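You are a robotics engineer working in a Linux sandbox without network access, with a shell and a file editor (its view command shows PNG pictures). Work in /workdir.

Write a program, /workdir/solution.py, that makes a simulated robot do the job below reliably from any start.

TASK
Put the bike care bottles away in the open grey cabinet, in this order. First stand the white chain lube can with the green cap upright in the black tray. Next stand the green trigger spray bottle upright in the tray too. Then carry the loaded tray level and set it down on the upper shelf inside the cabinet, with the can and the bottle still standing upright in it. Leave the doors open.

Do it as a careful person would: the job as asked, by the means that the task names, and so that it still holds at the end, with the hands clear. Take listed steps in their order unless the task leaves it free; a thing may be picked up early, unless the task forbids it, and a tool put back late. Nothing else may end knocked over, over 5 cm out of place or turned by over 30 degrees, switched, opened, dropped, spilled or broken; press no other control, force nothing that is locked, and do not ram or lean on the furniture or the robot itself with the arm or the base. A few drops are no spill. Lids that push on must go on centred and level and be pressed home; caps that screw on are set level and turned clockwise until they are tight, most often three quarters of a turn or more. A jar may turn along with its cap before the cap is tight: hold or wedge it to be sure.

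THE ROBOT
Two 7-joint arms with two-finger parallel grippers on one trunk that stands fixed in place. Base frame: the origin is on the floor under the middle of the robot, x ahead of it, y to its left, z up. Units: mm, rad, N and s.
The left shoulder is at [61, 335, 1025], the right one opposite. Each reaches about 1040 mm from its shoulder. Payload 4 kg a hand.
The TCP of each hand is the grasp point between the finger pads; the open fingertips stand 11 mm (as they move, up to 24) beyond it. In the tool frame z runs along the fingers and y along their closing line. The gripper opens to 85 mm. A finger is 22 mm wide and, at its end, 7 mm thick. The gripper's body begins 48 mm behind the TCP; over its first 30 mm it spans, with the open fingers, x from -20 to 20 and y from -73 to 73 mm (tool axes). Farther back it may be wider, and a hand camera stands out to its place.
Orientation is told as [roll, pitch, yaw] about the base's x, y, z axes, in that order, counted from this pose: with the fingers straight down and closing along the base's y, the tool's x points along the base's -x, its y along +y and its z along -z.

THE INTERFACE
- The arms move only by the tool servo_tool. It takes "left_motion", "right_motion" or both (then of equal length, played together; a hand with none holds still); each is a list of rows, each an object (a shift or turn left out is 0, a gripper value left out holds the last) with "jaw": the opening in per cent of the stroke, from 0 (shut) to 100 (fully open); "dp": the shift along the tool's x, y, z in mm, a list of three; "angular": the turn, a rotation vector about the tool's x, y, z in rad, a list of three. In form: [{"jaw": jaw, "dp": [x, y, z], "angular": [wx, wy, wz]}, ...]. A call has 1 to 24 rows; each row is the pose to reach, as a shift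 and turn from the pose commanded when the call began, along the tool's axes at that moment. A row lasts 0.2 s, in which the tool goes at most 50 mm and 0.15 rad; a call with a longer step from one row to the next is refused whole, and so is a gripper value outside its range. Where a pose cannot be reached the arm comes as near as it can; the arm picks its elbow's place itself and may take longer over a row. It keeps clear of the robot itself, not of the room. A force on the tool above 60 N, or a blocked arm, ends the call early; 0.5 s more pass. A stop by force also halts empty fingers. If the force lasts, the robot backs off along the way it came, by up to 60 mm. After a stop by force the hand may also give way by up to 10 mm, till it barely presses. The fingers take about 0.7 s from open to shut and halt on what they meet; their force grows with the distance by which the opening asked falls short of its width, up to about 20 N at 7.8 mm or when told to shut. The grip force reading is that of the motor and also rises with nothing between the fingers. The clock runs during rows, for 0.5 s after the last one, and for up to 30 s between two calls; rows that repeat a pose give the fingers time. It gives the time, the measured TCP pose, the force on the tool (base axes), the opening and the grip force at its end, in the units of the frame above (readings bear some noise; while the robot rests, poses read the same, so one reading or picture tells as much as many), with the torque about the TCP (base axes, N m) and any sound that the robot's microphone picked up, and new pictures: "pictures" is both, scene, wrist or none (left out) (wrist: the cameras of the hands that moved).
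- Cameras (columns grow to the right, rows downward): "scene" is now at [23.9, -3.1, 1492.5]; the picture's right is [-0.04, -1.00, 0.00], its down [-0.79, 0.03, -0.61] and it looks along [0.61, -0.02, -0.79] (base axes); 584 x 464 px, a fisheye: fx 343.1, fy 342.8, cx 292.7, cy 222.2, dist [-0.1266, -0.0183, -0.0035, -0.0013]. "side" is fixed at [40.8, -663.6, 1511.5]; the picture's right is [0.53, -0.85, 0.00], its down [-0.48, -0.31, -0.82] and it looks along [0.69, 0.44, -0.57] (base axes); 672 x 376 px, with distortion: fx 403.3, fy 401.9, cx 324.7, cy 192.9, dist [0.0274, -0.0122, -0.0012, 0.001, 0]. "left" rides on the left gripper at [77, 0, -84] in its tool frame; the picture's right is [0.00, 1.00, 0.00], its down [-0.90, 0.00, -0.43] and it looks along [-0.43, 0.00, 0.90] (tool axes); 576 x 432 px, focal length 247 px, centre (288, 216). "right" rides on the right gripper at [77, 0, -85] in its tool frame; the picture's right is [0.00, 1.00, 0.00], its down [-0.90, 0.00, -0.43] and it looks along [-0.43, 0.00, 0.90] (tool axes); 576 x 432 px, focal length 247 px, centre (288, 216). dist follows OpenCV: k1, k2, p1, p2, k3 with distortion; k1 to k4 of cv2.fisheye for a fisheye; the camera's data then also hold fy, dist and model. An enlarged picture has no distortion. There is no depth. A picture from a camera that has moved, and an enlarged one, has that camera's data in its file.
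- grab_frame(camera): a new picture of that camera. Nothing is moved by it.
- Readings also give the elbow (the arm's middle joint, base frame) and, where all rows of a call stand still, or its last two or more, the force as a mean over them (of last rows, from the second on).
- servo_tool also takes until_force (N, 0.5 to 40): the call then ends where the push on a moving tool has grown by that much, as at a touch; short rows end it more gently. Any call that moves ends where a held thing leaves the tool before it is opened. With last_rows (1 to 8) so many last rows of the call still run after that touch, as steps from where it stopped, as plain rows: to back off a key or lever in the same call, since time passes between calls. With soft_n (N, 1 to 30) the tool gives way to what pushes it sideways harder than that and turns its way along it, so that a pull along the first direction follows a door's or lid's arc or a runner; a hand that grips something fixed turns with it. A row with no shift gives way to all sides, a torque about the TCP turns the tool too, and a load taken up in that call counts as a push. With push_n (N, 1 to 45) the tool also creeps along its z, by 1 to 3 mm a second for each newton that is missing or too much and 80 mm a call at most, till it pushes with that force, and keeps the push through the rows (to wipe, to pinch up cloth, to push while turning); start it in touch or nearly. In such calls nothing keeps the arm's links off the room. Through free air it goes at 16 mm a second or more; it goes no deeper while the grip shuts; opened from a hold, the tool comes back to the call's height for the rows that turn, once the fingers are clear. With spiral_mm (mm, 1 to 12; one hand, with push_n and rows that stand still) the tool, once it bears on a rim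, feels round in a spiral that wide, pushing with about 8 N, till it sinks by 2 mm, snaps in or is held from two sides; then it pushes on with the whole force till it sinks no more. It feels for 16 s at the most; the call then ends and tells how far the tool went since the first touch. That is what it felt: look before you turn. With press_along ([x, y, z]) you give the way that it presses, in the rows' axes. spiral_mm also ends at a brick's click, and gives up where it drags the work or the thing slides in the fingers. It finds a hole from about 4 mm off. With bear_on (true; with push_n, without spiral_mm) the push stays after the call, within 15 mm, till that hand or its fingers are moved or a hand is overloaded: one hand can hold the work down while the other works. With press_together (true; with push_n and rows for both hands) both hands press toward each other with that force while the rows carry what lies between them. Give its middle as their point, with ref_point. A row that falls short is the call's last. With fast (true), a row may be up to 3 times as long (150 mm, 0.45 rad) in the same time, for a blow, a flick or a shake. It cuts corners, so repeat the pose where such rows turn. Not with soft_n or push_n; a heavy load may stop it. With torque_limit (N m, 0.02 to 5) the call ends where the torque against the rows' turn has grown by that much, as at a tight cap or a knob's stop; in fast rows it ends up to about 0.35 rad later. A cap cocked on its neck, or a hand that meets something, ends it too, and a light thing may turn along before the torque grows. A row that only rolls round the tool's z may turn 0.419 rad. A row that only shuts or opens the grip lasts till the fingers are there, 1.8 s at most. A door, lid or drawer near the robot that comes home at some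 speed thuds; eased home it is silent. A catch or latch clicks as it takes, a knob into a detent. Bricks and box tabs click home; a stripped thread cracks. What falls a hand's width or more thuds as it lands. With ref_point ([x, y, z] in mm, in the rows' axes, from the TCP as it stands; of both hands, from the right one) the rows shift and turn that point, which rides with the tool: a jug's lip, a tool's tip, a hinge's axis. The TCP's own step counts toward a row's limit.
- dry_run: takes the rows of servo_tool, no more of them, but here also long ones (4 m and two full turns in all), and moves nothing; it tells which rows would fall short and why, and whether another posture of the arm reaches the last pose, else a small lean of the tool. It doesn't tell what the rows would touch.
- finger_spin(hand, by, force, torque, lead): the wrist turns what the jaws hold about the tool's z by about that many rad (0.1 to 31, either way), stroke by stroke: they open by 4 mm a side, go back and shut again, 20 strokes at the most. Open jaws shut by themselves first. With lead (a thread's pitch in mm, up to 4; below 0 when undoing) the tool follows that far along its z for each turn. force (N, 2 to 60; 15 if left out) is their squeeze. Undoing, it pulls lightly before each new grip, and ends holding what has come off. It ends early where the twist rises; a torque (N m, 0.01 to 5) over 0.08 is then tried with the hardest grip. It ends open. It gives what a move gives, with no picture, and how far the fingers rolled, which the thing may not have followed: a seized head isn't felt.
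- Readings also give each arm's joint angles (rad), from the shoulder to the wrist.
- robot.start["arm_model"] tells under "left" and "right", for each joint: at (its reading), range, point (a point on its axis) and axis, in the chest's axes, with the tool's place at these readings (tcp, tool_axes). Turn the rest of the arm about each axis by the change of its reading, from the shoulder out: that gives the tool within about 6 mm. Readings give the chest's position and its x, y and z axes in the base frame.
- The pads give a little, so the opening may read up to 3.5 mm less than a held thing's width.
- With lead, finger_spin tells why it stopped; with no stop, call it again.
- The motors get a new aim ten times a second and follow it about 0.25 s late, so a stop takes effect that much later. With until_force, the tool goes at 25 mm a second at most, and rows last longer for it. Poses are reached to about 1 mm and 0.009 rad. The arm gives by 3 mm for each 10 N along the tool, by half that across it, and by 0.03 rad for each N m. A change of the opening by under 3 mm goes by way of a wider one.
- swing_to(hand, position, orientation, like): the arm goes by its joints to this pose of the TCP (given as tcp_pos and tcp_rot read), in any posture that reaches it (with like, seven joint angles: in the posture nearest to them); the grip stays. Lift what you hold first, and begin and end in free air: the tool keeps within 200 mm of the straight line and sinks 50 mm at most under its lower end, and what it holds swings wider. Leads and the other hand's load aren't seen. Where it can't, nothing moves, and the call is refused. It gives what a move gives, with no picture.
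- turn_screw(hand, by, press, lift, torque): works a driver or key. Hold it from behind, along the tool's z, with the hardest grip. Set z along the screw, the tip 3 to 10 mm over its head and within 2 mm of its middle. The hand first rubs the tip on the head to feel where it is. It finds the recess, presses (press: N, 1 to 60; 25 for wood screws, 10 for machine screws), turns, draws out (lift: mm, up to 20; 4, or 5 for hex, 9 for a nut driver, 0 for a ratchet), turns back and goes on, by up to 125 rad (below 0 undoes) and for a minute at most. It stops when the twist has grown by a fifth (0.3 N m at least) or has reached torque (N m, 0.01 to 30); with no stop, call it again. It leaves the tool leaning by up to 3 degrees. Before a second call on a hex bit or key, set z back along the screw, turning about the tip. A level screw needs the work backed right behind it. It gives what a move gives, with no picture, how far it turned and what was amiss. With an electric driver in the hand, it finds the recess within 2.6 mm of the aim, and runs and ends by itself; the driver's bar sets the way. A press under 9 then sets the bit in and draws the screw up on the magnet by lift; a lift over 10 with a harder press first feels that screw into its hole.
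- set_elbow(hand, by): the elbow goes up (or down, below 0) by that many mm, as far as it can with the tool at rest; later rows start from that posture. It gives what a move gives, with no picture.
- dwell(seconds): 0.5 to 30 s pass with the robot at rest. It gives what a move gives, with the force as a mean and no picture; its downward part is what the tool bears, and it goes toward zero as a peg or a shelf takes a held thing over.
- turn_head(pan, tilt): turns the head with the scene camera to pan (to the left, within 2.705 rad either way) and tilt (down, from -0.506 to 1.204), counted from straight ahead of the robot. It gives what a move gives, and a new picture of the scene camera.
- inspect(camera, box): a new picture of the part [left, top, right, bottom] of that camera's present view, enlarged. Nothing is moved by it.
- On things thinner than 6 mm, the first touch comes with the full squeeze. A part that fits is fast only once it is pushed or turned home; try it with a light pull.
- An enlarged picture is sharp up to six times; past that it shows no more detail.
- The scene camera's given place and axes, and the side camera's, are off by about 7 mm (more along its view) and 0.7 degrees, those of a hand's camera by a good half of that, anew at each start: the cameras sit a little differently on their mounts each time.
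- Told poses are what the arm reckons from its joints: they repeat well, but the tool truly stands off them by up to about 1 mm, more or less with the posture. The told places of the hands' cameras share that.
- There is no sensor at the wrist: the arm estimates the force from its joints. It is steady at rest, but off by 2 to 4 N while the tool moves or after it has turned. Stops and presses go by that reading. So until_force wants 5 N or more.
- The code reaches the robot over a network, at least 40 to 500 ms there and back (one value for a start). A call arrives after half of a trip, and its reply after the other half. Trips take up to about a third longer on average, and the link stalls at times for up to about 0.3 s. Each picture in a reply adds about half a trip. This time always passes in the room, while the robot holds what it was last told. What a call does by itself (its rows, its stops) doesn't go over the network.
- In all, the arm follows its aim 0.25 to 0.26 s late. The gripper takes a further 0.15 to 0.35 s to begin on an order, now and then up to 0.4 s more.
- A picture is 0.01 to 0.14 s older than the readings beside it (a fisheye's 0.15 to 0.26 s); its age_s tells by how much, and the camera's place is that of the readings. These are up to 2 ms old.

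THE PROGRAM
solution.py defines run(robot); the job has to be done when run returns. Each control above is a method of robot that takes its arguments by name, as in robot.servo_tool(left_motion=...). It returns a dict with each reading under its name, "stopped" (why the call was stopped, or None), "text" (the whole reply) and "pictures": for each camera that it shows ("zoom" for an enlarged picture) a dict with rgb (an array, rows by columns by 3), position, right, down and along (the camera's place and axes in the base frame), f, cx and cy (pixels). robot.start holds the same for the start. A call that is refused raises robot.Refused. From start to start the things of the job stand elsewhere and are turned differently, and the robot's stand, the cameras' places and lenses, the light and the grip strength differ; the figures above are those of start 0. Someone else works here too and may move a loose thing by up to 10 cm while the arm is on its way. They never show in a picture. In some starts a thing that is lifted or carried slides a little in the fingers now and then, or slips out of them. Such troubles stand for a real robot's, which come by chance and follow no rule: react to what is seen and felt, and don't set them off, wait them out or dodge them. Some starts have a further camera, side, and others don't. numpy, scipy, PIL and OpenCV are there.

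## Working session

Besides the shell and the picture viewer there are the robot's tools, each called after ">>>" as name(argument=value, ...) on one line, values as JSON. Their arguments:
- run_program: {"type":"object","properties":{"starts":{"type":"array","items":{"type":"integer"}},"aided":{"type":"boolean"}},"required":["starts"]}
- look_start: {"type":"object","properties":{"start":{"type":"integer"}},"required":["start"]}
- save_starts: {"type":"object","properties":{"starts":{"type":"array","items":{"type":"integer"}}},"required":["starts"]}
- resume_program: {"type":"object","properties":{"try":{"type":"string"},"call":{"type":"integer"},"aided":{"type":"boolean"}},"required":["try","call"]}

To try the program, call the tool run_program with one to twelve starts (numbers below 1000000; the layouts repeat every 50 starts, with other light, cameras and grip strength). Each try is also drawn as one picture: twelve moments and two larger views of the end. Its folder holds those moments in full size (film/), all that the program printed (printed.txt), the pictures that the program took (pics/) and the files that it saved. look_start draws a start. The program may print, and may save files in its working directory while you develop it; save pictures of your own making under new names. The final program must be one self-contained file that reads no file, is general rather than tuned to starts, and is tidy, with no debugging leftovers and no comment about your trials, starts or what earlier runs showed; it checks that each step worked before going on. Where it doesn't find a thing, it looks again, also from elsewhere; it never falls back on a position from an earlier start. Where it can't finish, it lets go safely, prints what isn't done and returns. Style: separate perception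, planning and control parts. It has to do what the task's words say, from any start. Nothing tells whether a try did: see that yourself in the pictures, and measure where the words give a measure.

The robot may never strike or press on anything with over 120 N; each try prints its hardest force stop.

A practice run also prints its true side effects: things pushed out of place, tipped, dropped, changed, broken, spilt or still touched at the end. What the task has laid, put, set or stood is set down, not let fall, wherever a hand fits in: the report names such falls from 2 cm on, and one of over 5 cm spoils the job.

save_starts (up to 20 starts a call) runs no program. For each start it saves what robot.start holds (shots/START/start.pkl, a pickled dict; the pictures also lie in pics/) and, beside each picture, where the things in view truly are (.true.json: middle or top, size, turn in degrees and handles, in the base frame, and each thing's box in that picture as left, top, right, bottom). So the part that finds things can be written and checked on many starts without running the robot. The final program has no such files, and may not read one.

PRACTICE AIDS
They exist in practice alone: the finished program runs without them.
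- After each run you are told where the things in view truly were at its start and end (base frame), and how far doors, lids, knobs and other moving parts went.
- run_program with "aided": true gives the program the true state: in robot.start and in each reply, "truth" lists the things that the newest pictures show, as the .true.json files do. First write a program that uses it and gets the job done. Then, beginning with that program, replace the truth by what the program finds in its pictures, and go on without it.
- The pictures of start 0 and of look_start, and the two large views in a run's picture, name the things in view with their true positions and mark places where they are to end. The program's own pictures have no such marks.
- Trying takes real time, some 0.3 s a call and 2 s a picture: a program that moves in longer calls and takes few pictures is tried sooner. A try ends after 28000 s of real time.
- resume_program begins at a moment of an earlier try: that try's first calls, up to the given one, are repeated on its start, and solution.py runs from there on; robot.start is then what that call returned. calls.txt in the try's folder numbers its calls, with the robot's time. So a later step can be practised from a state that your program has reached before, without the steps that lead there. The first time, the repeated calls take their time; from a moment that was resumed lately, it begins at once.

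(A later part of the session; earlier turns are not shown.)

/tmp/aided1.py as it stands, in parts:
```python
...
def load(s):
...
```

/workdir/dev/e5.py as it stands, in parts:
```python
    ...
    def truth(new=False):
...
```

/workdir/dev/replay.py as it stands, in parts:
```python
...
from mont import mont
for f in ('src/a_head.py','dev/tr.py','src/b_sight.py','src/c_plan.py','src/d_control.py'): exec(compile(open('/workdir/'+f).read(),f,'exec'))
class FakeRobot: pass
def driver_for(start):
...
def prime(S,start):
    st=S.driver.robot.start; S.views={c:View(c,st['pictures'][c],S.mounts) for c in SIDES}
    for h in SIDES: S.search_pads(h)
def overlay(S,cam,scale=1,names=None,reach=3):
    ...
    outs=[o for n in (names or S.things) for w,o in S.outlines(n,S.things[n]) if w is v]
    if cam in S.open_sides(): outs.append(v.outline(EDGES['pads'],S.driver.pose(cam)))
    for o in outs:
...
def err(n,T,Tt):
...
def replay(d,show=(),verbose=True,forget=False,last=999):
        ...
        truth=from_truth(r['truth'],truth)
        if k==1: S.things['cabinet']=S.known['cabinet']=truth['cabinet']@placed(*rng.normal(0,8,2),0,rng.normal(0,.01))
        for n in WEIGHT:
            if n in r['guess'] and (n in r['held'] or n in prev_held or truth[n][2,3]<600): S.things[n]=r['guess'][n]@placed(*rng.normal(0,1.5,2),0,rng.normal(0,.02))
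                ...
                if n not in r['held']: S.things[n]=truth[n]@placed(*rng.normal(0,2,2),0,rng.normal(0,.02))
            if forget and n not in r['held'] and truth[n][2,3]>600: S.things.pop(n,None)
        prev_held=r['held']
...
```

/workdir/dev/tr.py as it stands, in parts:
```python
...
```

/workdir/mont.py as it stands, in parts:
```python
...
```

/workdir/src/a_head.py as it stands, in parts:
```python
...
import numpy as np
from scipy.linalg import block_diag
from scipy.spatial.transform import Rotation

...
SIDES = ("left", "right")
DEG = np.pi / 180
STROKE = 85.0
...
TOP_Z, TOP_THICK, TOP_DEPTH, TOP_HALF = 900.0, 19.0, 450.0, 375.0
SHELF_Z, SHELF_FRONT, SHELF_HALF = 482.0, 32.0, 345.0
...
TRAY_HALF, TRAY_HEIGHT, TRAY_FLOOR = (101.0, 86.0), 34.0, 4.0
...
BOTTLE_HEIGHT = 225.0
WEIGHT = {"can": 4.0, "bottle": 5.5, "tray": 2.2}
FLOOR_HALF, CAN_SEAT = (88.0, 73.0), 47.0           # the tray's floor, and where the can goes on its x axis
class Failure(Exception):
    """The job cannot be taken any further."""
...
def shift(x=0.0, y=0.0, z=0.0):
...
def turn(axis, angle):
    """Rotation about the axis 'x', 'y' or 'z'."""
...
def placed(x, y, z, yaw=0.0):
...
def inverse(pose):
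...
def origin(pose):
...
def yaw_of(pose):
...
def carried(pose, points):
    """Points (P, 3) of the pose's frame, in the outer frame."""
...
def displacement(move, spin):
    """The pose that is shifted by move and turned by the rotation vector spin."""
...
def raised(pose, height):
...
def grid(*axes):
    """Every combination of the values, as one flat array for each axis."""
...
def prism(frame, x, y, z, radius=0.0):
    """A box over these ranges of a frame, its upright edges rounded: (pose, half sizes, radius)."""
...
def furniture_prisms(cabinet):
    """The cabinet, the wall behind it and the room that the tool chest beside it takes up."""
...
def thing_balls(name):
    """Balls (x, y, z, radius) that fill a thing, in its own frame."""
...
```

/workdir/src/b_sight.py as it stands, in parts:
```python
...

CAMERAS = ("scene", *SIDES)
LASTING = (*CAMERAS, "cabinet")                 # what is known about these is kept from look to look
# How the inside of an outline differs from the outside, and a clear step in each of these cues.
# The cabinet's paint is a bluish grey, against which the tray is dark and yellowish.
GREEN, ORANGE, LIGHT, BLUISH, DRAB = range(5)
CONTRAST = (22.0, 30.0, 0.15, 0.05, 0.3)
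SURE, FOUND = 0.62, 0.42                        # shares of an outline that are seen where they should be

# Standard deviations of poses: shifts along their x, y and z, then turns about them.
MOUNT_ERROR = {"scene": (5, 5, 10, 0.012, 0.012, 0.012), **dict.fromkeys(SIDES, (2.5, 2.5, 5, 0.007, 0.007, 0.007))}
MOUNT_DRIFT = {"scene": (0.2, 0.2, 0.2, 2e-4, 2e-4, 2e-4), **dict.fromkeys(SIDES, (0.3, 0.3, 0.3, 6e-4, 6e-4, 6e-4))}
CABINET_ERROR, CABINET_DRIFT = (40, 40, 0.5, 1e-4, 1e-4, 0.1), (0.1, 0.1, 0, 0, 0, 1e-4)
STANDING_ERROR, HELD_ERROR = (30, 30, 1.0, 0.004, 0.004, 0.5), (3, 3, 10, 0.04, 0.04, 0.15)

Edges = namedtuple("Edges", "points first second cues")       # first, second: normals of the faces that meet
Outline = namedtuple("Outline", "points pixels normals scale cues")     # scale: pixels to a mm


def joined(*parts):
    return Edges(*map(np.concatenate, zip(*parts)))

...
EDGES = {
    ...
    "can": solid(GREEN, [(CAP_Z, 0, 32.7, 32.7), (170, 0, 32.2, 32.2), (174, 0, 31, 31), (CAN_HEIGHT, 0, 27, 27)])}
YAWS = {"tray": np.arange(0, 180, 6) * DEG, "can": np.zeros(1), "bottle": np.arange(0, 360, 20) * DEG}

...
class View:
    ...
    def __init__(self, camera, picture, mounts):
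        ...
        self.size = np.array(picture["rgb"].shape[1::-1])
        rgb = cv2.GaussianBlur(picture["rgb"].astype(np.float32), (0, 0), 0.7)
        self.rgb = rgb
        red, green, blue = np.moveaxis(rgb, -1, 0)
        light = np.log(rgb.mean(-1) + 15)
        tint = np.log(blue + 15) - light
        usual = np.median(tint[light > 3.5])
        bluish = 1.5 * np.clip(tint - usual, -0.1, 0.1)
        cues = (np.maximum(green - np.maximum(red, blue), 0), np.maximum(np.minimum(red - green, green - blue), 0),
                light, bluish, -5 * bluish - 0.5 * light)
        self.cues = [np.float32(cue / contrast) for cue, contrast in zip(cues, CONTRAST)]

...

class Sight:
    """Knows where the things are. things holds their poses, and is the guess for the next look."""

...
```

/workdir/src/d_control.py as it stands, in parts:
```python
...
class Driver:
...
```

View /workdir/v/o32.png

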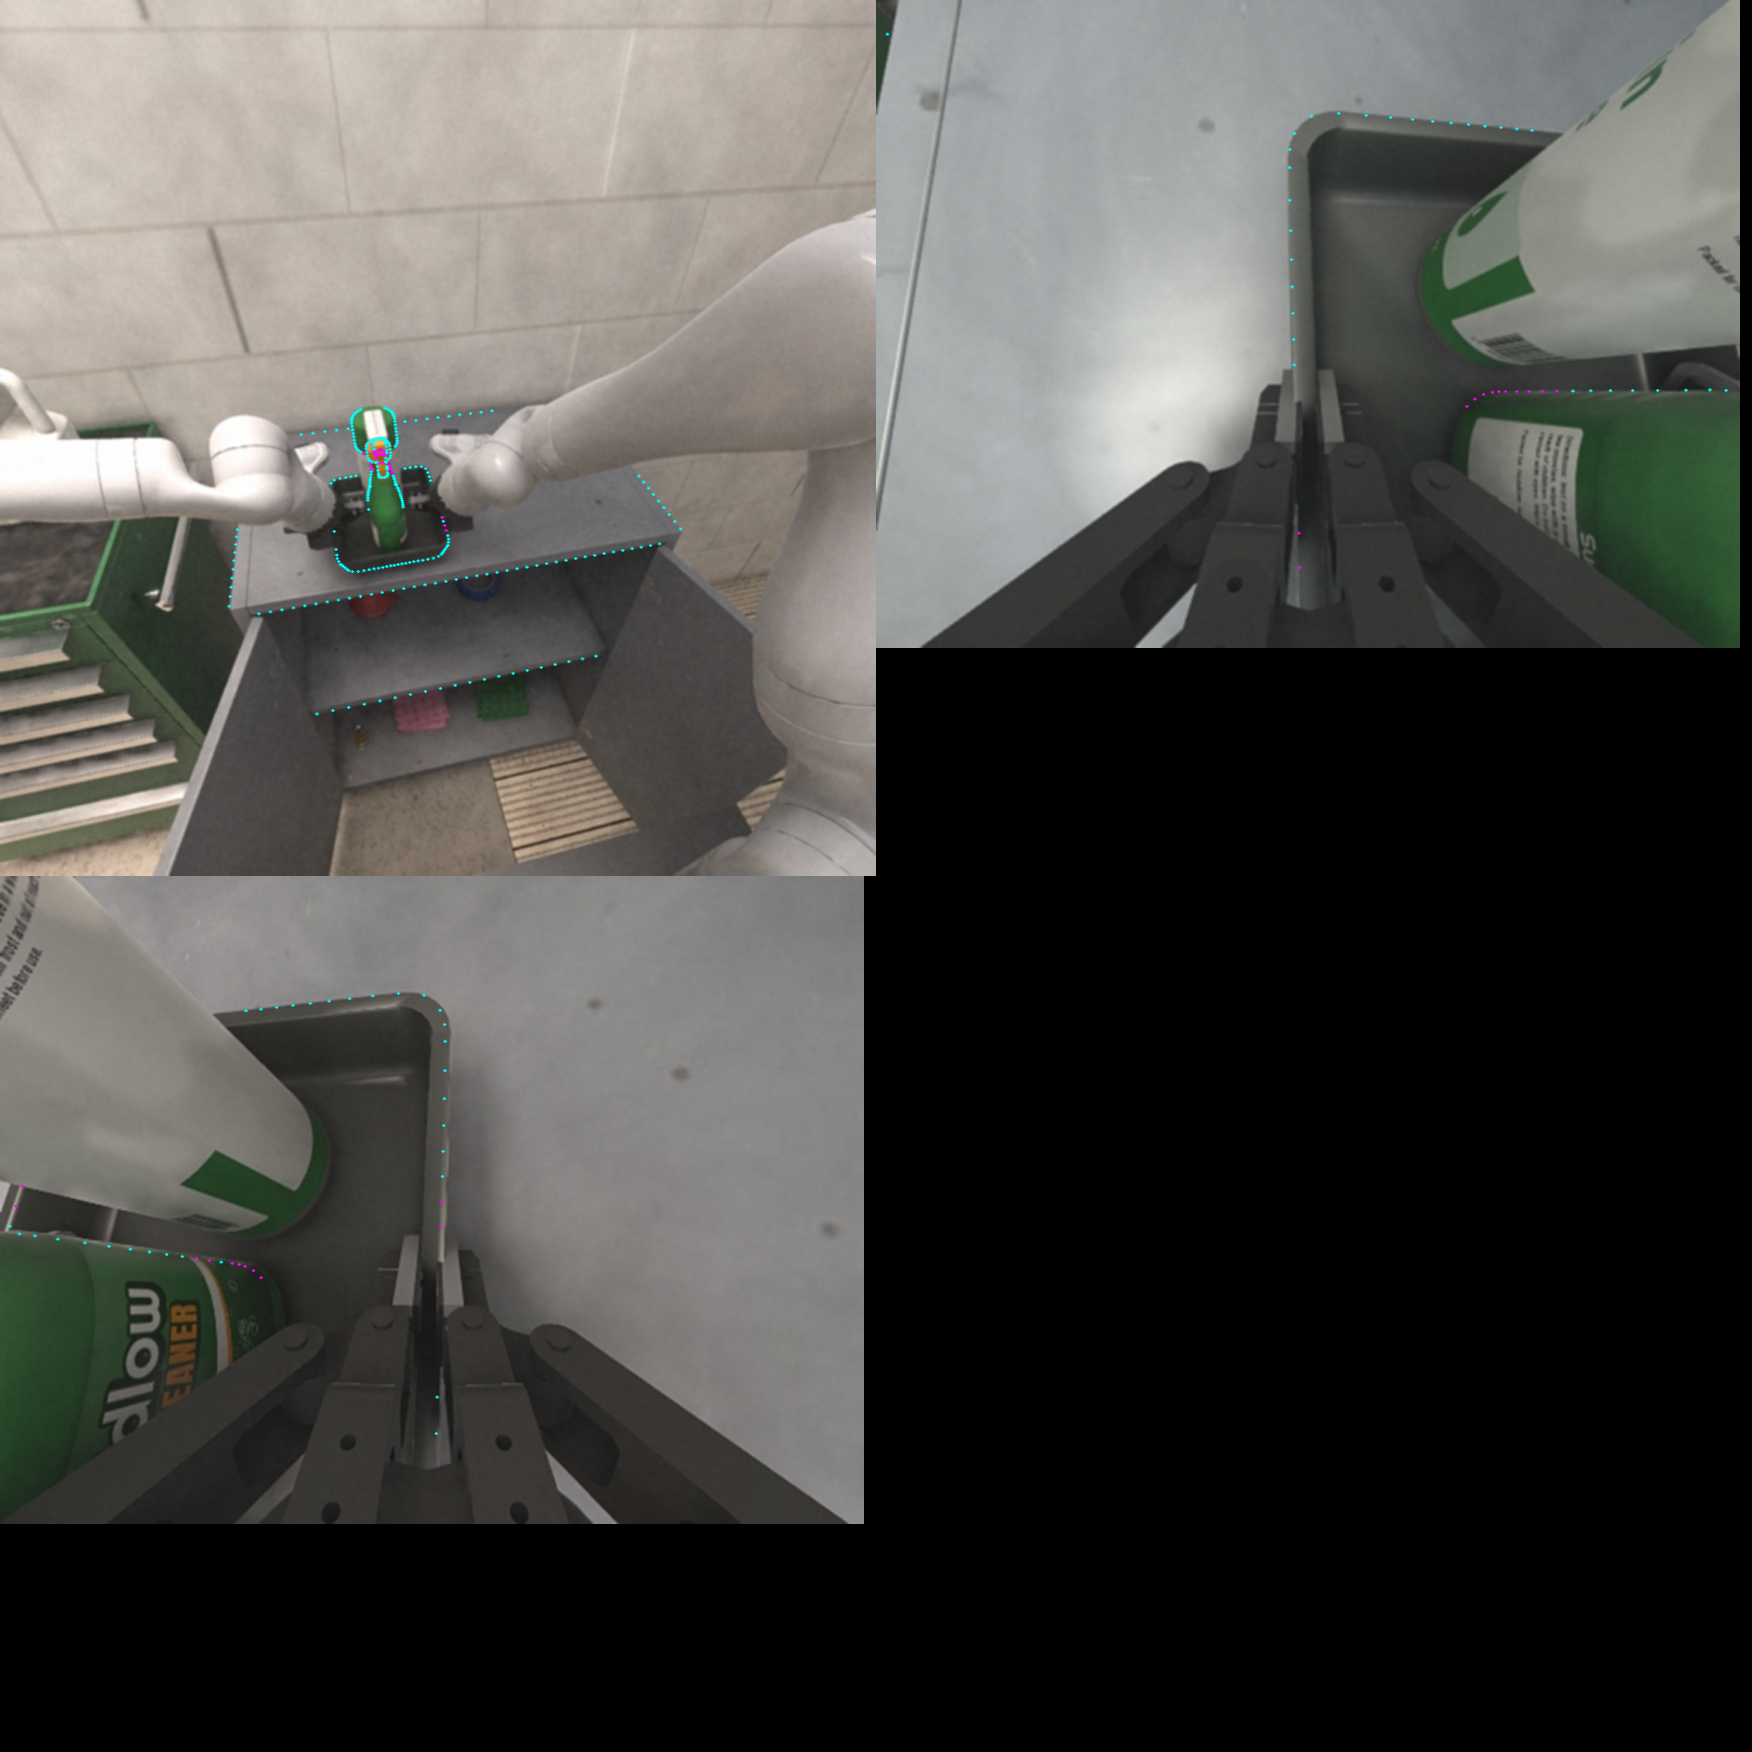

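View /workdir/v/o33.png

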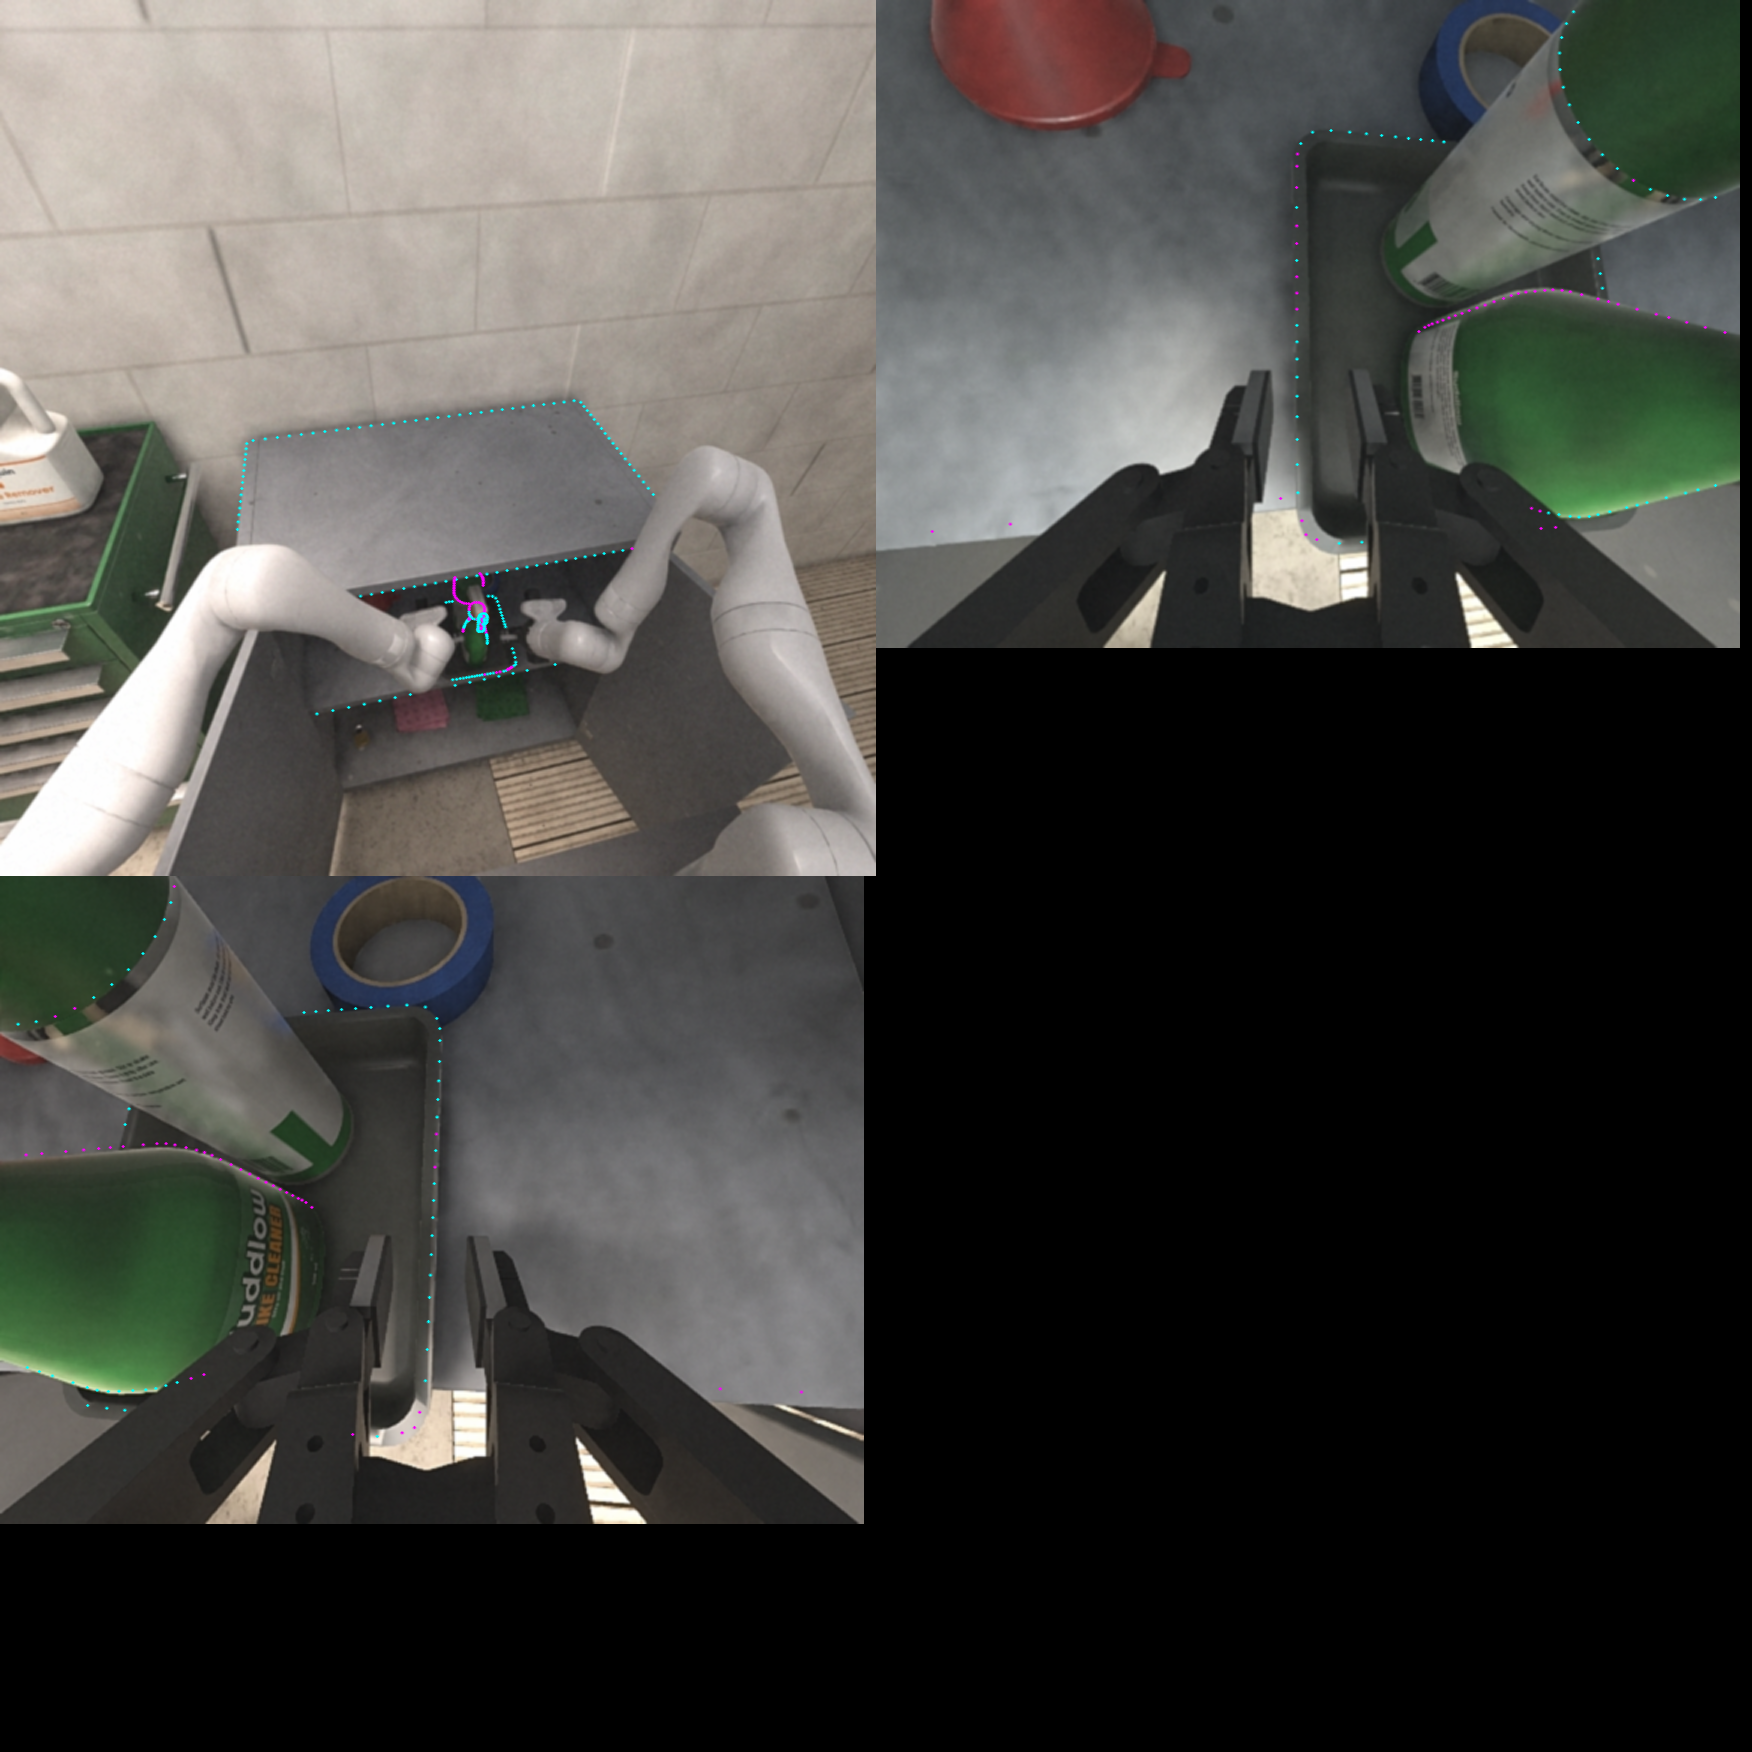

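```bash
cd /workdir && export OMP_NUM_THREADS=1 OPENBLAS_NUM_THREADS=1 && cp src/b_sight.py /tmp/b_sight_old.py && python - <<'E'
s=open('src/b_sight.py').read()
a=s.index('CAMERAS = ("scene"'); b=s.index('Edges = namedtuple')
s=s[:a]+'''CAMERAS = ("scene", *SIDES)
UNKNOWNS = (*CAMERAS, "cabinet", *WEIGHT)
# How the inside of an outline differs from the outside, and a clear step in each of these cues.
# The cabinet's paint is a bluish grey, against which the tray is dark and yellowish.
GREEN, ORANGE, LIGHT, BLUISH, DRAB = range(5)
CONTRAST = (22.0, 30.0, 0.15, 0.05, 0.3)
SURE, LIKELY, FOUND = 0.65, 0.5, 0.38           # shares of an outline that are seen where they should be
COARSE, FINE = (30, 22, 15, 10, 6, 4, 3), (12, 8, 5, 4, 3)      # mm within which edges are sought, in turn
CLUTTER_HEIGHT = 130.0

# Standard deviations of poses, at first and from look to look: shifts along x, y and z, then turns about them.
SCENE_ERROR, SCENE_DRIFT = (5, 5, 10, 0.012, 0.012, 0.012), (0.2, 0.2, 0.2, 2e-4, 2e-4, 2e-4)
WRIST_ERROR, WRIST_DRIFT = (2.5, 2.5, 5, 0.007, 0.007, 0.007), (0.3, 0.3, 0.3, 6e-4, 6e-4, 6e-4)
CABINET_ERROR, CABINET_DRIFT = (40, 40, 0.2, 1e-4, 1e-4, 0.1), (0.1, 0.1, 0, 0, 0, 1e-4)
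STANDING_ERROR, STANDING_DRIFT = (30, 30, 0.3, 0.002, 0.002, 0.5), (3, 3, 0, 0, 0, 0.05)
HELD_ERROR = (2, 2, 10, 0.04, 0.04, 0.15)
ERRORS = np.concatenate([SCENE_ERROR, *[WRIST_ERROR] * 2, CABINET_ERROR, *[STANDING_ERROR] * 3])
DRIFTS = np.concatenate([SCENE_DRIFT, *[WRIST_DRIFT] * 2, CABINET_DRIFT, *[STANDING_DRIFT] * 3])

'''+s[b:]
s=s.replace('''YAWS = {"tray": np.arange(0, 180, 6) * DEG, "can": np.zeros(1), "bottle": np.arange(0, 360, 20) * DEG}''',
'''YAWS = {"tray": np.arange(-90, 90, 6) * DEG, "can": np.zeros(1), "bottle": np.arange(-180, 180, 20) * DEG}''')
s=s.replace('''        rgb = cv2.GaussianBlur(picture["rgb"].astype(np.float32), (0, 0), 0.7)
        self.rgb = rgb
        red, green, blue = np.moveaxis(rgb, -1, 0)
        light = np.log(rgb.mean(-1) + 15)
''','''        self.rgb = cv2.GaussianBlur(picture["rgb"].astype(np.float32), (0, 0), 0.7)
        grey = self.rgb.mean(-1)
        red, green, blue = np.moveaxis(self.rgb, -1, 0)
        gain = np.clip(100 / (cv2.GaussianBlur(grey, (0, 0), 12) + 1), 1, 2.2)
        light = np.log(grey + 15)
''')
s=s.replace('''        cues = (np.maximum(green - np.maximum(red, blue), 0), np.maximum(np.minimum(red - green, green - blue), 0),
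                light, bluish, -5 * bluish - 0.5 * light)''','''        cues = (gain * np.maximum(green - np.maximum(red, blue), 0),
                gain * np.maximum(np.minimum(red - green, green - blue), 0), light, bluish, -5 * bluish - 0.5 * light)''')
s=s[:s.index('class Sight:')]+'''def level_shifts(frame, reach, step):
    """A square of level shifts along a frame's axes."""
    steps = np.arange(-reach, reach + 1, step)
    return origin(shift(*grid(steps, steps))) @ frame[:3, :3].T


class Sight:
    """Knows where the things are. things holds their poses; one that is set there is the next look's guess."""

    def __init__(self, driver):
        self.driver = driver
        self.things, self.clutter = {}, []
        self.mounts = dict.fromkeys(CAMERAS, np.eye(4))
        self.known, self.covariance = dict(self.mounts), np.diag(ERRORS ** 2)       # from the looks so far
        self.views, self.pads_found, self.box = {}, set(), None

    # ---- taking pictures

    def find_cabinet(self):
        """Find the cabinet, turning the head elsewhere while it is not seen, and aim the head at it."""
        pictures = {camera: self.driver.robot.start["pictures"][camera] for camera in CAMERAS}
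        for pan in (None, 0.0, -0.9, 0.9, -1.8, 1.8):
            if pan is not None:
                pictures["scene"] = self.driver.call("turn_head", pan=pan, tilt=0.85)["pictures"]["scene"]
            self.take_in(pictures)
            self.assume("cabinet", self.search_cabinet(), CABINET_ERROR)
            self.fit(COARSE)
            if self.support("cabinet") > LIKELY:
                return self.aim_head()
        raise Failure("the cabinet cannot be found")

    def aim_head(self):
        """Turn the head to the cabinet, and choose the part of its view that is enlarged from now on."""
        cabinet = self.things["cabinet"]
        x, y, z = origin(cabinet @ shift(150, 0, TOP_Z)) - origin(self.views["scene"].pose)
        reply = self.driver.call("turn_head", pan=float(np.arctan2(y, x)), tilt=float(np.arctan2(-z, np.hypot(x, y))))
        view = View("scene", reply["pictures"]["scene"], self.mounts)
        corners = [(x, y, z) for y in (-TOP_HALF - 25, TOP_HALF + 25) for x, z in (
            (0, TOP_Z), (60, TOP_Z + BOTTLE_HEIGHT), (TOP_DEPTH, TOP_Z + BOTTLE_HEIGHT), (0, SHELF_Z - 40))]
        pixels = np.clip(view.project(carried(cabinet, corners)), 0, view.size)
        self.box = [int(value) for value in (*pixels.min(0), *pixels.max(0))]

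    def look(self, held=()):
        """Update every pose from new pictures. Returns the loose things that are not seen."""
        pictures = {"scene": self.driver.call("inspect", camera="scene", box=self.box)["pictures"]["zoom"]}
        for side in SIDES:
            pictures[side] = self.driver.call("grab_frame", camera=side)["pictures"][side]
        return self.digest(pictures, held)

    def take_in(self, pictures):
        driver = self.driver
        self.views = {camera: View(camera, picture, self.mounts) for camera, picture in pictures.items()}
        self.balls = np.vstack([np.column_stack(driver.arms[side].balls(driver.joints(side), driver.opening(side)))
                                for side in SIDES]) + [0, 0, 0, 2]
        self.open_sides = {side for side in SIDES if side in pictures and driver.opening(side) > STROKE - 1.5}
        for side in self.open_sides - self.pads_found:
            self.search_pads(side)

    def digest(self, pictures, held):
        self.take_in(pictures)
        for name in WEIGHT:
            if name in held:
                self.assume(name, self.search_slide(name), HELD_ERROR)
            elif self.things.get(name) is not self.known.get(name):
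                self.assume(name, self.resting(name, self.things[name]), STANDING_ERROR)
        unsure = np.sqrt(self.covariance.diagonal()[:3].sum()) > 8
        covariance = self.fit(COARSE if unsure else FINE)
        for name in ("tray", "bottle", "can"):
            if name not in held and self.found_elsewhere(name):
                covariance = self.fit(FINE)
        self.covariance = covariance + np.diag(DRIFTS ** 2)
        self.known = {name: pose for name, pose in {**self.mounts, **self.things}.items() if name not in held}
        return [name for name in WEIGHT if self.support(name) < FOUND]

    def find_clutter(self):
        """Note the room taken by coloured things on the upper shelf, and by all that is behind them."""
        cabinet, view, cell = self.things["cabinet"], self.views["scene"], 3.0
        x, y = np.meshgrid(np.arange(SHELF_FRONT + 10, 340, cell), np.arange(-SHELF_HALF, SHELF_HALF, cell))
        points = origin(cabinet @ shift(x, y, SHELF_Z))
        colours = cv2.remap(view.rgb, np.float32(view.project(points)), None, cv2.INTER_LINEAR)
        hidden = blocked(origin(view.pose), points.reshape(-1, 3), self.balls, furniture_prisms(cabinet)[:1])
        coloured = (np.ptp(colours, axis=-1) > 0.3 * colours.max(-1) + 4) & ~hidden.reshape(x.shape)
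        count, labels = cv2.connectedComponents(cv2.morphologyEx(np.uint8(coloured), cv2.MORPH_OPEN, np.ones((3, 3))))
        patches = [labels == label for label in range(1, count)]
        self.clutter = [prism(cabinet, (x[patch].min(), TOP_DEPTH), (y[patch].min() - cell, y[patch].max() + cell),
                              (SHELF_Z, SHELF_Z + CLUTTER_HEIGHT), min(np.ptp(y[patch]) / 2, 45))
                        for patch in patches if patch.sum() > 30]

    # ---- weighing a pose

    def outlines(self, name, pose):
        """A thing's outline in each view, less what the robot, the furniture and other things hide."""
        balls = [self.balls] + [np.column_stack([carried(self.things[other], thing_balls(other)[:, :3]),
                                                 thing_balls(other)[:, 3] + 2])
                                for other in WEIGHT if other != name and other in self.things]
        prisms = furniture_prisms(self.things["cabinet"])
        return [(view, view.outline(EDGES[name], pose, np.vstack(balls), prisms)) for view in self.views.values()]

    def evidence(self, name, pose, margin):
        return np.concatenate([view.agreement(outline, margin)[0] for view, outline in self.outlines(name, pose)])

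    def support(self, name, pose=None, margin=2.0):
        """The share of a thing's outline that is seen; it is low also where little of it is in view."""
        pose = self.things.get(name) if pose is None else pose
        scores = [] if pose is None else self.evidence(name, pose, margin)
        return np.sum(scores) / (len(scores) + 6)

    def likeliest(self, name, poses, margin):
        return max(poses, key=lambda pose: (self.evidence(name, pose, margin) - 0.3).sum())

    def resting(self, name, pose):
        """The pose in which a thing stands level on what is under it."""
        x, y, z = origin(pose)
        ground = TOP_Z if z > TOP_Z - 100 else SHELF_Z
        if name != "tray" and "tray" in self.things:
            ground += TRAY_FLOOR * (np.abs(origin(inverse(self.things["tray"]) @ pose)[:2]) < FLOOR_HALF).all()
        return placed(x, y, ground, yaw_of(pose))

    # ---- searching

    def best_shift(self, name, poses, shifts, margin, cameras=CAMERAS):
        """Of these poses after each of these shifts, the one at which the outline agrees best."""
        scores = np.zeros((len(poses), len(shifts)))
        for (row, pose), view in itertools.product(zip(scores, poses), self.views.values()):
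            if view.camera in cameras:
                outline = view.outline(EDGES[name], pose)
                outline = Outline(*(a[::len(outline.cues) // 60 + 1] for a in outline))
                row += view.agreement(outline, margin, view.project(outline.points + shifts[:, None])).sum(1)
        i, j = np.unravel_index(scores.argmax(), scores.shape)
        return shift(*shifts[j]) @ poses[i]

    def search_cabinet(self):
        """The likeliest pose of a cabinet that faces the robot from within its reach."""
        poses = turn("z", np.arange(-120, 121, 4) * DEG) @ shift(550)
        return self.best_shift("cabinet", poses, level_shifts(np.eye(4), 320, 16), 16.0, ["scene"])

    def search_top(self, name):
        """The likeliest pose of a thing that stands anywhere on the cabinet's top."""
        cabinet = self.things["cabinet"]
        yaws = yaw_of(self.things.get(name, cabinet)) + YAWS[name]
        found = [self.best_shift(name, placed(*origin(cabinet @ shift(x, y, TOP_Z)), yaws),
                                 level_shifts(cabinet, 72, 8), 6.0)
                 for x, y in zip(*grid([80, 230, 380], [-300, -150, 0, 150, 300]))]
        pose = self.resting(name, self.likeliest(name, found, 5.0))
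        return self.best_shift(name, pose @ turn("z", YAWS[name] / 20), level_shifts(cabinet, 10, 2), 3.0)

    def found_elsewhere(self, name):
        """Look for a thing that is not clearly seen at its place. Tells whether it has a new one."""
        guess = self.things.get(name)
        if guess is not None and (guess[2, 3] < TOP_Z - 100 or self.support(name) > SURE):
            found = guess @ turn("z", np.pi if name == "bottle" else 0)
        else:
            found = self.search_top(name)
        better = self.support(name, found, 3.0) > max(self.support(name, guess, 3.0) + 0.06, LIKELY)
        if better:
            self.assume(name, found, STANDING_ERROR)
        return better

    def search_slide(self, name):
        """The likeliest pose of a held thing that may have slid down in the fingers."""
        pose = self.things[name]
        drops = np.arange(0, np.clip(pose[2, 3] - TOP_Z, 0, None) + 4, 3.0)
        return self.likeliest(name, raised(pose, -drops), 3.0)

    def search_pads(self, side):
        """Move a hand's camera on its mount till it sees the finger pads where they are."""
        view, tool = self.views[side], self.driver.pose(side)
        steps = np.linspace(-1, 1, 21)
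        shifts = origin(shift(*grid(10 * steps, 10 * steps, 18 * steps))) @ view.pose[:3, :3].T
        seeming = self.best_shift("pads", [tool], shifts, 1.2, [side])
        if view.agreement(view.outline(EDGES["pads"], seeming), 1.2).mean() > 0.85:
            self.mounts[side] = inverse(view.told) @ tool @ inverse(seeming) @ view.pose
            self.pads_found.add(side)

    # ---- fitting

    def assume(self, name, pose, error):
        """Start afresh on a pose, with these standard deviations."""
        self.things[name] = self.known[name] = pose
        own = np.repeat(np.array(UNKNOWNS) == name, 6)
        self.covariance[own] = self.covariance[:, own] = 0
        self.covariance[own, own] = np.square(error)

    def fit(self, reaches):
        """Adjust all poses to the edges within each reach in turn; returns their covariance."""
        prior = np.linalg.inv(self.covariance)
        for reach in reaches:
            slopes, offsets, weights, scales = self.measure(reach)
            poses = {**self.mounts, **self.things}
            off = np.concatenate([pose_error(self.known[name], poses[name]) if name in poses else np.zeros(6)
                                  for name in UNKNOWNS])
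            change = np.zeros(len(prior))
            for width in (2.0, 0.5, 0.3, 0.2):
                tolerance = np.maximum(reach * scales, 4.0) * width
                weighted = slopes.T * weights / (1 + ((offsets - slopes @ change) / tolerance) ** 2) ** 2
                information = prior + weighted @ slopes
                change = np.linalg.solve(information, weighted @ offsets - prior @ off)
            for name, step in zip(UNKNOWNS, change.reshape(-1, 6)):
                if name in poses:
                    (self.mounts if name in CAMERAS else self.things)[name] = poses[name] @ displacement(step[:3], step[3:])
        return np.linalg.inv(information)

    def measure(self, reach):
        """For each outline point: its slopes by all poses, its edge's offset, a weight, and its scale."""
        sightings = [(name, *pair) for name, pose in self.things.items() for pair in self.outlines(name, pose)]
        sightings += [("pads", self.views[side], self.views[side].outline(EDGES["pads"], self.driver.pose(side)))
                      for side in self.open_sides & self.pads_found]
        rows = [(np.zeros((0, len(ERRORS))), [], [], [])]
        for name, view, outline in sightings:
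            count = len(outline.cues)
            if count:
                slopes = np.zeros((count, len(UNKNOWNS), 6))
                slopes[:, UNKNOWNS.index(view.camera)] = -view.slopes(outline, view.pose)
                if name != "pads":
                    slopes[:, UNKNOWNS.index(name)] = view.slopes(outline, self.things[name])
                offsets, clear = view.edge_offsets(outline, 2.0 if name == "pads" else reach)
                variance = 0.6 ** 2 + ((0.2 if name == "pads" else 0.8) * outline.scale) ** 2
                rows.append((slopes.reshape(count, -1), offsets, clear / variance / (1 + count / 25), outline.scale))
        return [np.concatenate(column) for column in zip(*rows)]
'''
open('src/b_sight.py','w').write(s)
s=open('src/a_head.py').read().replace("from scipy.linalg import block_diag\n","")
open('src/a_head.py','w').write(s)
s=open('dev/replay.py').read()
s=s.replace('''    st=S.driver.robot.start; S.views={c:View(c,st['pictures'][c],S.mounts) for c in SIDES}
    for h in SIDES: S.search_pads(h)''','''    S.aim_head=lambda:None; S.find_cabinet()''')
s=s.replace("S.open_sides()","S.open_sides")
s=s.replace("        if k==1: S.things['cabinet']=S.known['cabinet']=truth['cabinet']@placed(*rng.normal(0,8,2),0,rng.normal(0,.01))\n","")
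s=s.replace("S.things.pop(n,None)","S.things.pop(n,None); S.known.pop(n,None)")
open('dev/replay.py','w').write(s)
E
cat > /tmp/s1.py <<'E'
exec(open('/workdir/dev/replay.py').read().split("if __name__")[0])
for s in map(int,sys.argv[1:]):
    D=driver_for(s); S=Sight(D); truth=load(s)[1]; t=time.time()
    def call(*a,**k): raise Failure('head')
    D.call=call
    S.aim_head=lambda:None
    c0=S.search_cabinet
    got=[]
    S.search_cabinet=lambda:got.append(c0()) or got[-1]
    try: S.find_cabinet()
    except Failure: print(s,'FAIL',err('c',got[0],truth['cabinet']),S.support('cabinet')); continue
    e1=err('c',S.things['cabinet'],truth['cabinet']); t1=time.time()-t
    miss=S.digest({c:D.robot.start['pictures'][c] for c in CAMERAS},())
    E={n:err(n,S.things[n],truth[n]) for n in S.things if n in truth}
    print('%2d %.1f %.1fs'%(s,t1,time.time()-t),'%4.0f %4.0f %4.1f|'%tuple(err('c',got[0],truth['cabinet'])[[0,1,3]]),*['%s %5.1f %5.1f %5.1f %.2f|'%(n[:3],*E[n][[0,1,3]],S.support(n)) if n in E else ' '*27 for n in ('cabinet',*WEIGHT)],miss or '',flush=True)
E
(python /tmp/s1.py $(seq 0 24) > /tmp/a.txt 2>&1 & python /tmp/s1.py $(seq 25 49) > /tmp/b.txt 2>&1; wait); cat /tmp/a.txt /tmp/b.txt
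```

```text
 0 1.7 9.5s   12    8  0.0| cab  -1.1  -0.1  -0.1 0.91| can   1.1  -2.5   0.0 0.66|                             tra  -1.5  -1.9   0.0 0.97| ['bottle']
 1 1.8 9.0s   12    8  0.0| cab  -1.6  -0.9  -0.1 0.89| can   2.6  -2.4   0.0 0.91|                             tra  -0.5  -3.2  -0.4 0.96| ['bottle']
 2 1.6 9.6s   -5   34 -4.0| cab  -1.0   1.3  -0.1 0.89| can   1.7   0.1   0.0 0.91| bot   1.1  -1.0 -179.9 0.63| tra   0.7  -1.1   0.2 0.69| 
 3 1.3 7.6s   12   24  0.0| cab  -3.0   3.4  -0.1 0.83| can   0.6   2.5   0.0 0.91|                             tra  -2.4   1.1  -0.6 0.92| ['bottle']
 4 1.2 9.6s   12   24  0.0| cab  -1.5   1.0  -0.1 0.90| can   2.8   1.0   0.0 0.91| bot   1.9  -1.1   1.4 0.70| tra  -0.6  -0.9  -0.2 0.93| 
 5 1.3 7.4s   12    8  0.0| cab  -1.3   1.8  -0.3 0.91| can   3.3  -1.0   0.0 0.91| bot  -2.6  -0.1   0.7 0.63| tra  -2.8  -0.0  -0.5 0.96| 
 6 1.3 7.3s   -4    8  0.0| cab  -2.0   2.0  -0.1 0.87| can   0.1  -0.3   0.0 0.91| bot   0.6  -0.6  -0.5 0.84| tra  -2.4  -0.0  -0.0 0.96| 
 7 1.3 9.3s   12   -8  0.0| cab  -0.3   0.0   0.0 0.90| can   1.1  -0.7   0.0 0.94| bot   1.8  -2.6  -3.6 0.47| tra   1.0  -1.7   0.5 0.72| 
 8 1.7 9.9s   -4    8  0.0| cab  -1.5   0.1  -0.2 0.89| can   1.4  -2.6   0.0 0.78| bot   0.2  -2.3  -0.7 0.55| tra  -1.3  -3.2   0.1 0.96| 
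 9 1.6 9.4s   12   24  0.0| cab  -2.8   0.1  -0.2 0.92| can   0.4  -2.5   0.0 0.91| bot  -2.7  -0.4  -0.9 0.86| tra  -1.5  -2.7  -0.2 0.96| 
10 1.7 8.9s   12   -8  0.0| cab   0.1   1.5  -0.1 0.89| can   3.3  -1.1   0.0 0.91| bot  -2.7   0.9  -2.9 0.76| tra   0.6  -1.6  -0.4 0.95| 
11 1.6 8.0s   27   30  4.0| cab  -1.0   1.3  -0.2 0.86| can   3.0  -1.0   0.0 0.90| bot  -0.7  -0.0  -1.9 0.77| tra  -0.3  -0.2   0.4 0.88| 
12 1.1 8.0s   12    8  0.0| cab   0.2   0.4  -0.2 0.93| can   1.8  -0.3   0.0 0.93| bot   2.6  -2.0  -1.2 0.82| tra   2.8  -1.0  -0.8 0.71| 
13 1.2 7.8s   12   -8  0.0| cab  -1.0  -0.8  -0.2 0.91| can   4.0  -2.2   0.0 0.91| bot   3.7  -5.2  -1.4 0.80| tra  -0.2  -3.6  -0.2 0.88| 
14 1.3 7.4s   11   34 -4.0| cab  -0.8   3.7  -0.1 0.80| can   1.8   2.2   0.0 0.90|                             tra   1.2   2.5   0.3 0.90| ['bottle']
15 1.1 8.4s    8   -0  1.0| cab   1.6  -1.4   0.1 0.91| can   0.4  -0.7   0.0 0.93| bot   0.9  -0.2   3.3 0.57| tra   1.5   0.0  -0.1 0.92| 
16 1.7 9.8s   -4   -6  0.0| cab  -1.5  -0.1  -0.1 0.84| can   0.6  -2.6   0.0 0.92| bot  -3.1  -3.8  -1.1 0.61| tra  -1.2  -3.5   0.5 0.95| 
17 1.9 9.9s   11   18 -4.0| cab  -1.7   1.1  -0.3 0.88| can   3.5  -1.6   0.0 0.91| bot   1.7  -2.2   1.0 0.59| tra  -0.4  -1.3   0.2 0.97| 
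18 1.4 10.0s  -20   -8  0.0| cab   0.0  -0.7  -0.2 0.88| can   1.0  -0.8   0.0 0.89| bot   0.3  -1.2  -6.8 0.68| tra   1.0  -1.9   0.7 0.90| 
19 1.7 10.8s   11   34 -4.0| cab  -0.7   1.0  -0.1 0.85| can   2.4   3.8   0.0 0.86| bot  -0.4  -0.6  -4.6 0.73| tra   0.9  -0.9  -0.3 0.76| 
20 1.8 9.5s   11  -14 -4.0| cab  -2.2  -1.5  -0.3 0.83| can   3.8  -4.4   0.0 0.91| bot  -3.2  -3.5   1.0 0.49| tra  -2.5  -4.8  -0.8 0.91| 
21 1.8 10.2s   -5   -2  4.0| cab  -0.7   1.9   0.1 0.89| can   0.4   0.8   0.0 0.91|                             tra  -0.4  -0.1   0.4 0.94| ['bottle']
22 1.9 9.7s   12   -8  0.0| cab  -2.2   0.9  -0.2 0.85| can   2.4  -2.0   0.0 0.77| bot  -2.4  -2.5  -3.3 0.68| tra  -1.6  -1.6   0.4 0.97| 
23 1.9 10.9s   12   -6  0.0| cab  -1.3  -0.6  -0.2 0.84| can   3.0  -3.0   0.0 0.74|                             tra  -1.3  -2.8   0.0 0.96| ['bottle']
24 1.8 11.5s   -4    8  0.0| cab  -0.8   0.5  -0.2 0.91| can   0.9   0.0   0.0 0.90| bot  -0.1  -0.8  -3.8 0.68| tra  -0.7  -1.3   0.4 0.97| 
25 1.6 9.7s   12   -8  0.0| cab  -1.1  -0.4  -0.2 0.88| can  -2.4  -0.2   0.0 0.81| bot  -1.4  -0.9  -1.1 0.75| tra  -1.8  -1.9  -0.8 0.96| 
26 1.4 9.1s   11   18 -4.0| cab  -0.6   0.7  -0.1 0.89| can   1.6  -0.9   0.0 0.95| bot   2.3  -1.3   2.2 0.84| tra   1.3  -1.9   0.4 0.76| 
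27 1.5 8.2s   28   -8  0.0| cab  -0.7   1.4  -0.0 0.83| can   0.7   0.2   0.0 0.91| bot   0.1  -0.3   3.1 0.72| tra   0.5  -0.6   0.4 0.83| 
28 1.8 9.5s   -4   -8  0.0| cab  -2.1   1.1  -0.2 0.87| can  -0.3  -0.7   0.0 0.87|                             tra  -1.9  -1.2  -0.5 0.86| ['bottle']
29 1.8 8.3s   -4    8  0.0| cab  -0.8   2.5  -0.0 0.86| can   3.4   0.8   0.0 0.91| bot  -2.0   1.0 -175.8 0.78| tra  -1.9  -1.3   0.5 0.94| 
30 1.6 8.1s   11   -2  4.0| cab  -1.0   1.4   0.0 0.87| can   2.1  -0.8   0.0 0.91| bot   1.3  -1.2  -0.2 0.76| tra   1.2  -1.0  -0.9 0.87| 
31 1.2 7.7s   -4    8  0.0| cab  -2.7  -0.9  -0.0 0.87| can  -2.0  -0.2   0.0 0.86| bot  -0.3  -0.5   0.1 0.67| tra  -2.0  -0.7  -0.2 0.94| 
32 1.6 11.4s   27   18 -4.0| cab  -1.1   1.5  -0.0 0.95| can  -0.2  -0.6   0.0 0.84| bot  -2.5   0.5  -5.1 0.65| tra  -2.4  -0.2  -0.4 0.97| 
33 1.9 10.9s   28   -8  0.0| cab  -1.3   0.2  -0.2 0.92| can  -1.9  -1.2   0.0 0.87| bot  -2.3  -1.8   1.6 0.86| tra  -2.1  -1.5  -0.4 0.96| 
34 1.6 10.3s   28   10  0.0| cab  -1.1   0.4  -0.1 0.90| can   0.2   0.3   0.0 0.88| bot  -0.3  -1.6   0.8 0.69| tra  -0.1  -1.1  -0.1 0.88| 
35 1.7 8.4s   28   -6  0.0| cab  -2.3   1.4  -0.2 0.89| can   2.3   0.3   0.0 0.91| bot  -0.5  -0.9  -1.7 0.60| tra  -1.0  -1.6  -0.2 0.92| 
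36 0.9 6.6s   -5   18 -4.0| cab  -2.8   3.6  -0.3 0.83| can   1.2  -0.1   0.0 0.91| bot  -4.7   1.3  -4.0 0.72| tra  -3.1  -0.4  -0.0 0.96| 
37 1.5 8.5s   -4   24  0.0| cab  -1.5   0.9  -0.2 0.84| can   2.1  -3.4   0.0 0.89|                             tra   0.5  -2.7   0.1 0.64| ['bottle']
38 1.3 9.1s   12   -8  0.0| cab  -2.0   4.2  -0.2 0.89| can   2.7   1.1   0.0 0.79| bot  -3.3   1.1   0.1 0.71| tra  -0.8   0.5  -0.8 0.76| 
39 1.3 9.8s   11   18 -4.0| cab  -1.4   2.8  -0.1 0.87| can   1.5   1.8   0.0 0.88|                             tra  -0.3   0.7   0.4 0.94| ['bottle']
40 2.1 11.5s   12  -24  0.0| cab  -2.0   0.5   0.1 0.85| can  -0.9  -0.1   0.0 0.91|                             tra  -1.9   0.1   0.2 0.88| ['bottle']
41 1.7 10.3s   12   -8  0.0| cab  -1.6  -1.6  -0.2 0.87| can   2.0  -3.6   0.0 0.90| bot  -7.9   0.4 -15.6 0.72| tra  -0.8  -3.4  -0.0 0.96| 
42 1.6 10.2s   -4   24  0.0| cab  -1.4   0.9  -0.1 0.92| can   2.6   1.3   0.0 0.81| bot   1.8  -1.0   1.1 0.70| tra   0.3   0.1   0.4 0.88| 
43 1.6 11.3s   -5    2 -4.0| cab  -0.4   0.9  -0.3 0.93| can   2.5  -1.3   0.0 0.85| bot  -0.6  -1.7   0.8 0.79| tra   0.9  -1.4  -0.7 0.96| 
44 2.0 12.1s   11    4 -4.0| cab  -2.3   0.5  -0.5 0.92| can  -0.5  -1.1   0.0 0.84| bot  -3.2  -1.5  -2.9 0.65| tra  -3.8  -0.8   0.3 0.97| 
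45 1.6 12.3s  -20   24  0.0| cab  -2.1   0.0  -0.1 0.88| can   0.5  -0.4   0.0 0.88| bot   0.4  -0.2   0.7 0.58| tra  -1.3  -0.9  -0.1 0.94| 
46 1.6 11.2s   -4    8  0.0| cab  -0.6  -0.3  -0.2 0.88| can   0.9  -0.8   0.0 0.81| bot   1.1  -2.5   0.3 0.73| tra   1.3  -0.8   1.1 0.71| 
47 1.8 12.0s   28   -8  0.0| cab  -2.4  -1.8  -0.2 0.86| can   0.2  -2.8   0.0 0.70| bot  -0.7  -3.1   9.3 0.54| tra  -1.6  -2.2  -0.1 0.97| 
48 2.0 8.8s   28   10  0.0| cab  -0.8   2.3   0.0 0.91| can   1.5   1.8   0.0 0.91| bot   0.3   0.3  -0.9 0.71| tra   1.3   0.8  -0.2 0.79| 
49 1.4 8.5s   -4   24  0.0| cab  -2.6   4.6   0.1 0.83| can   0.5   2.5   0.0 0.91| bot   0.5   1.8   1.1 0.82| tra  -1.2   0.9  -0.2 0.93| 
```

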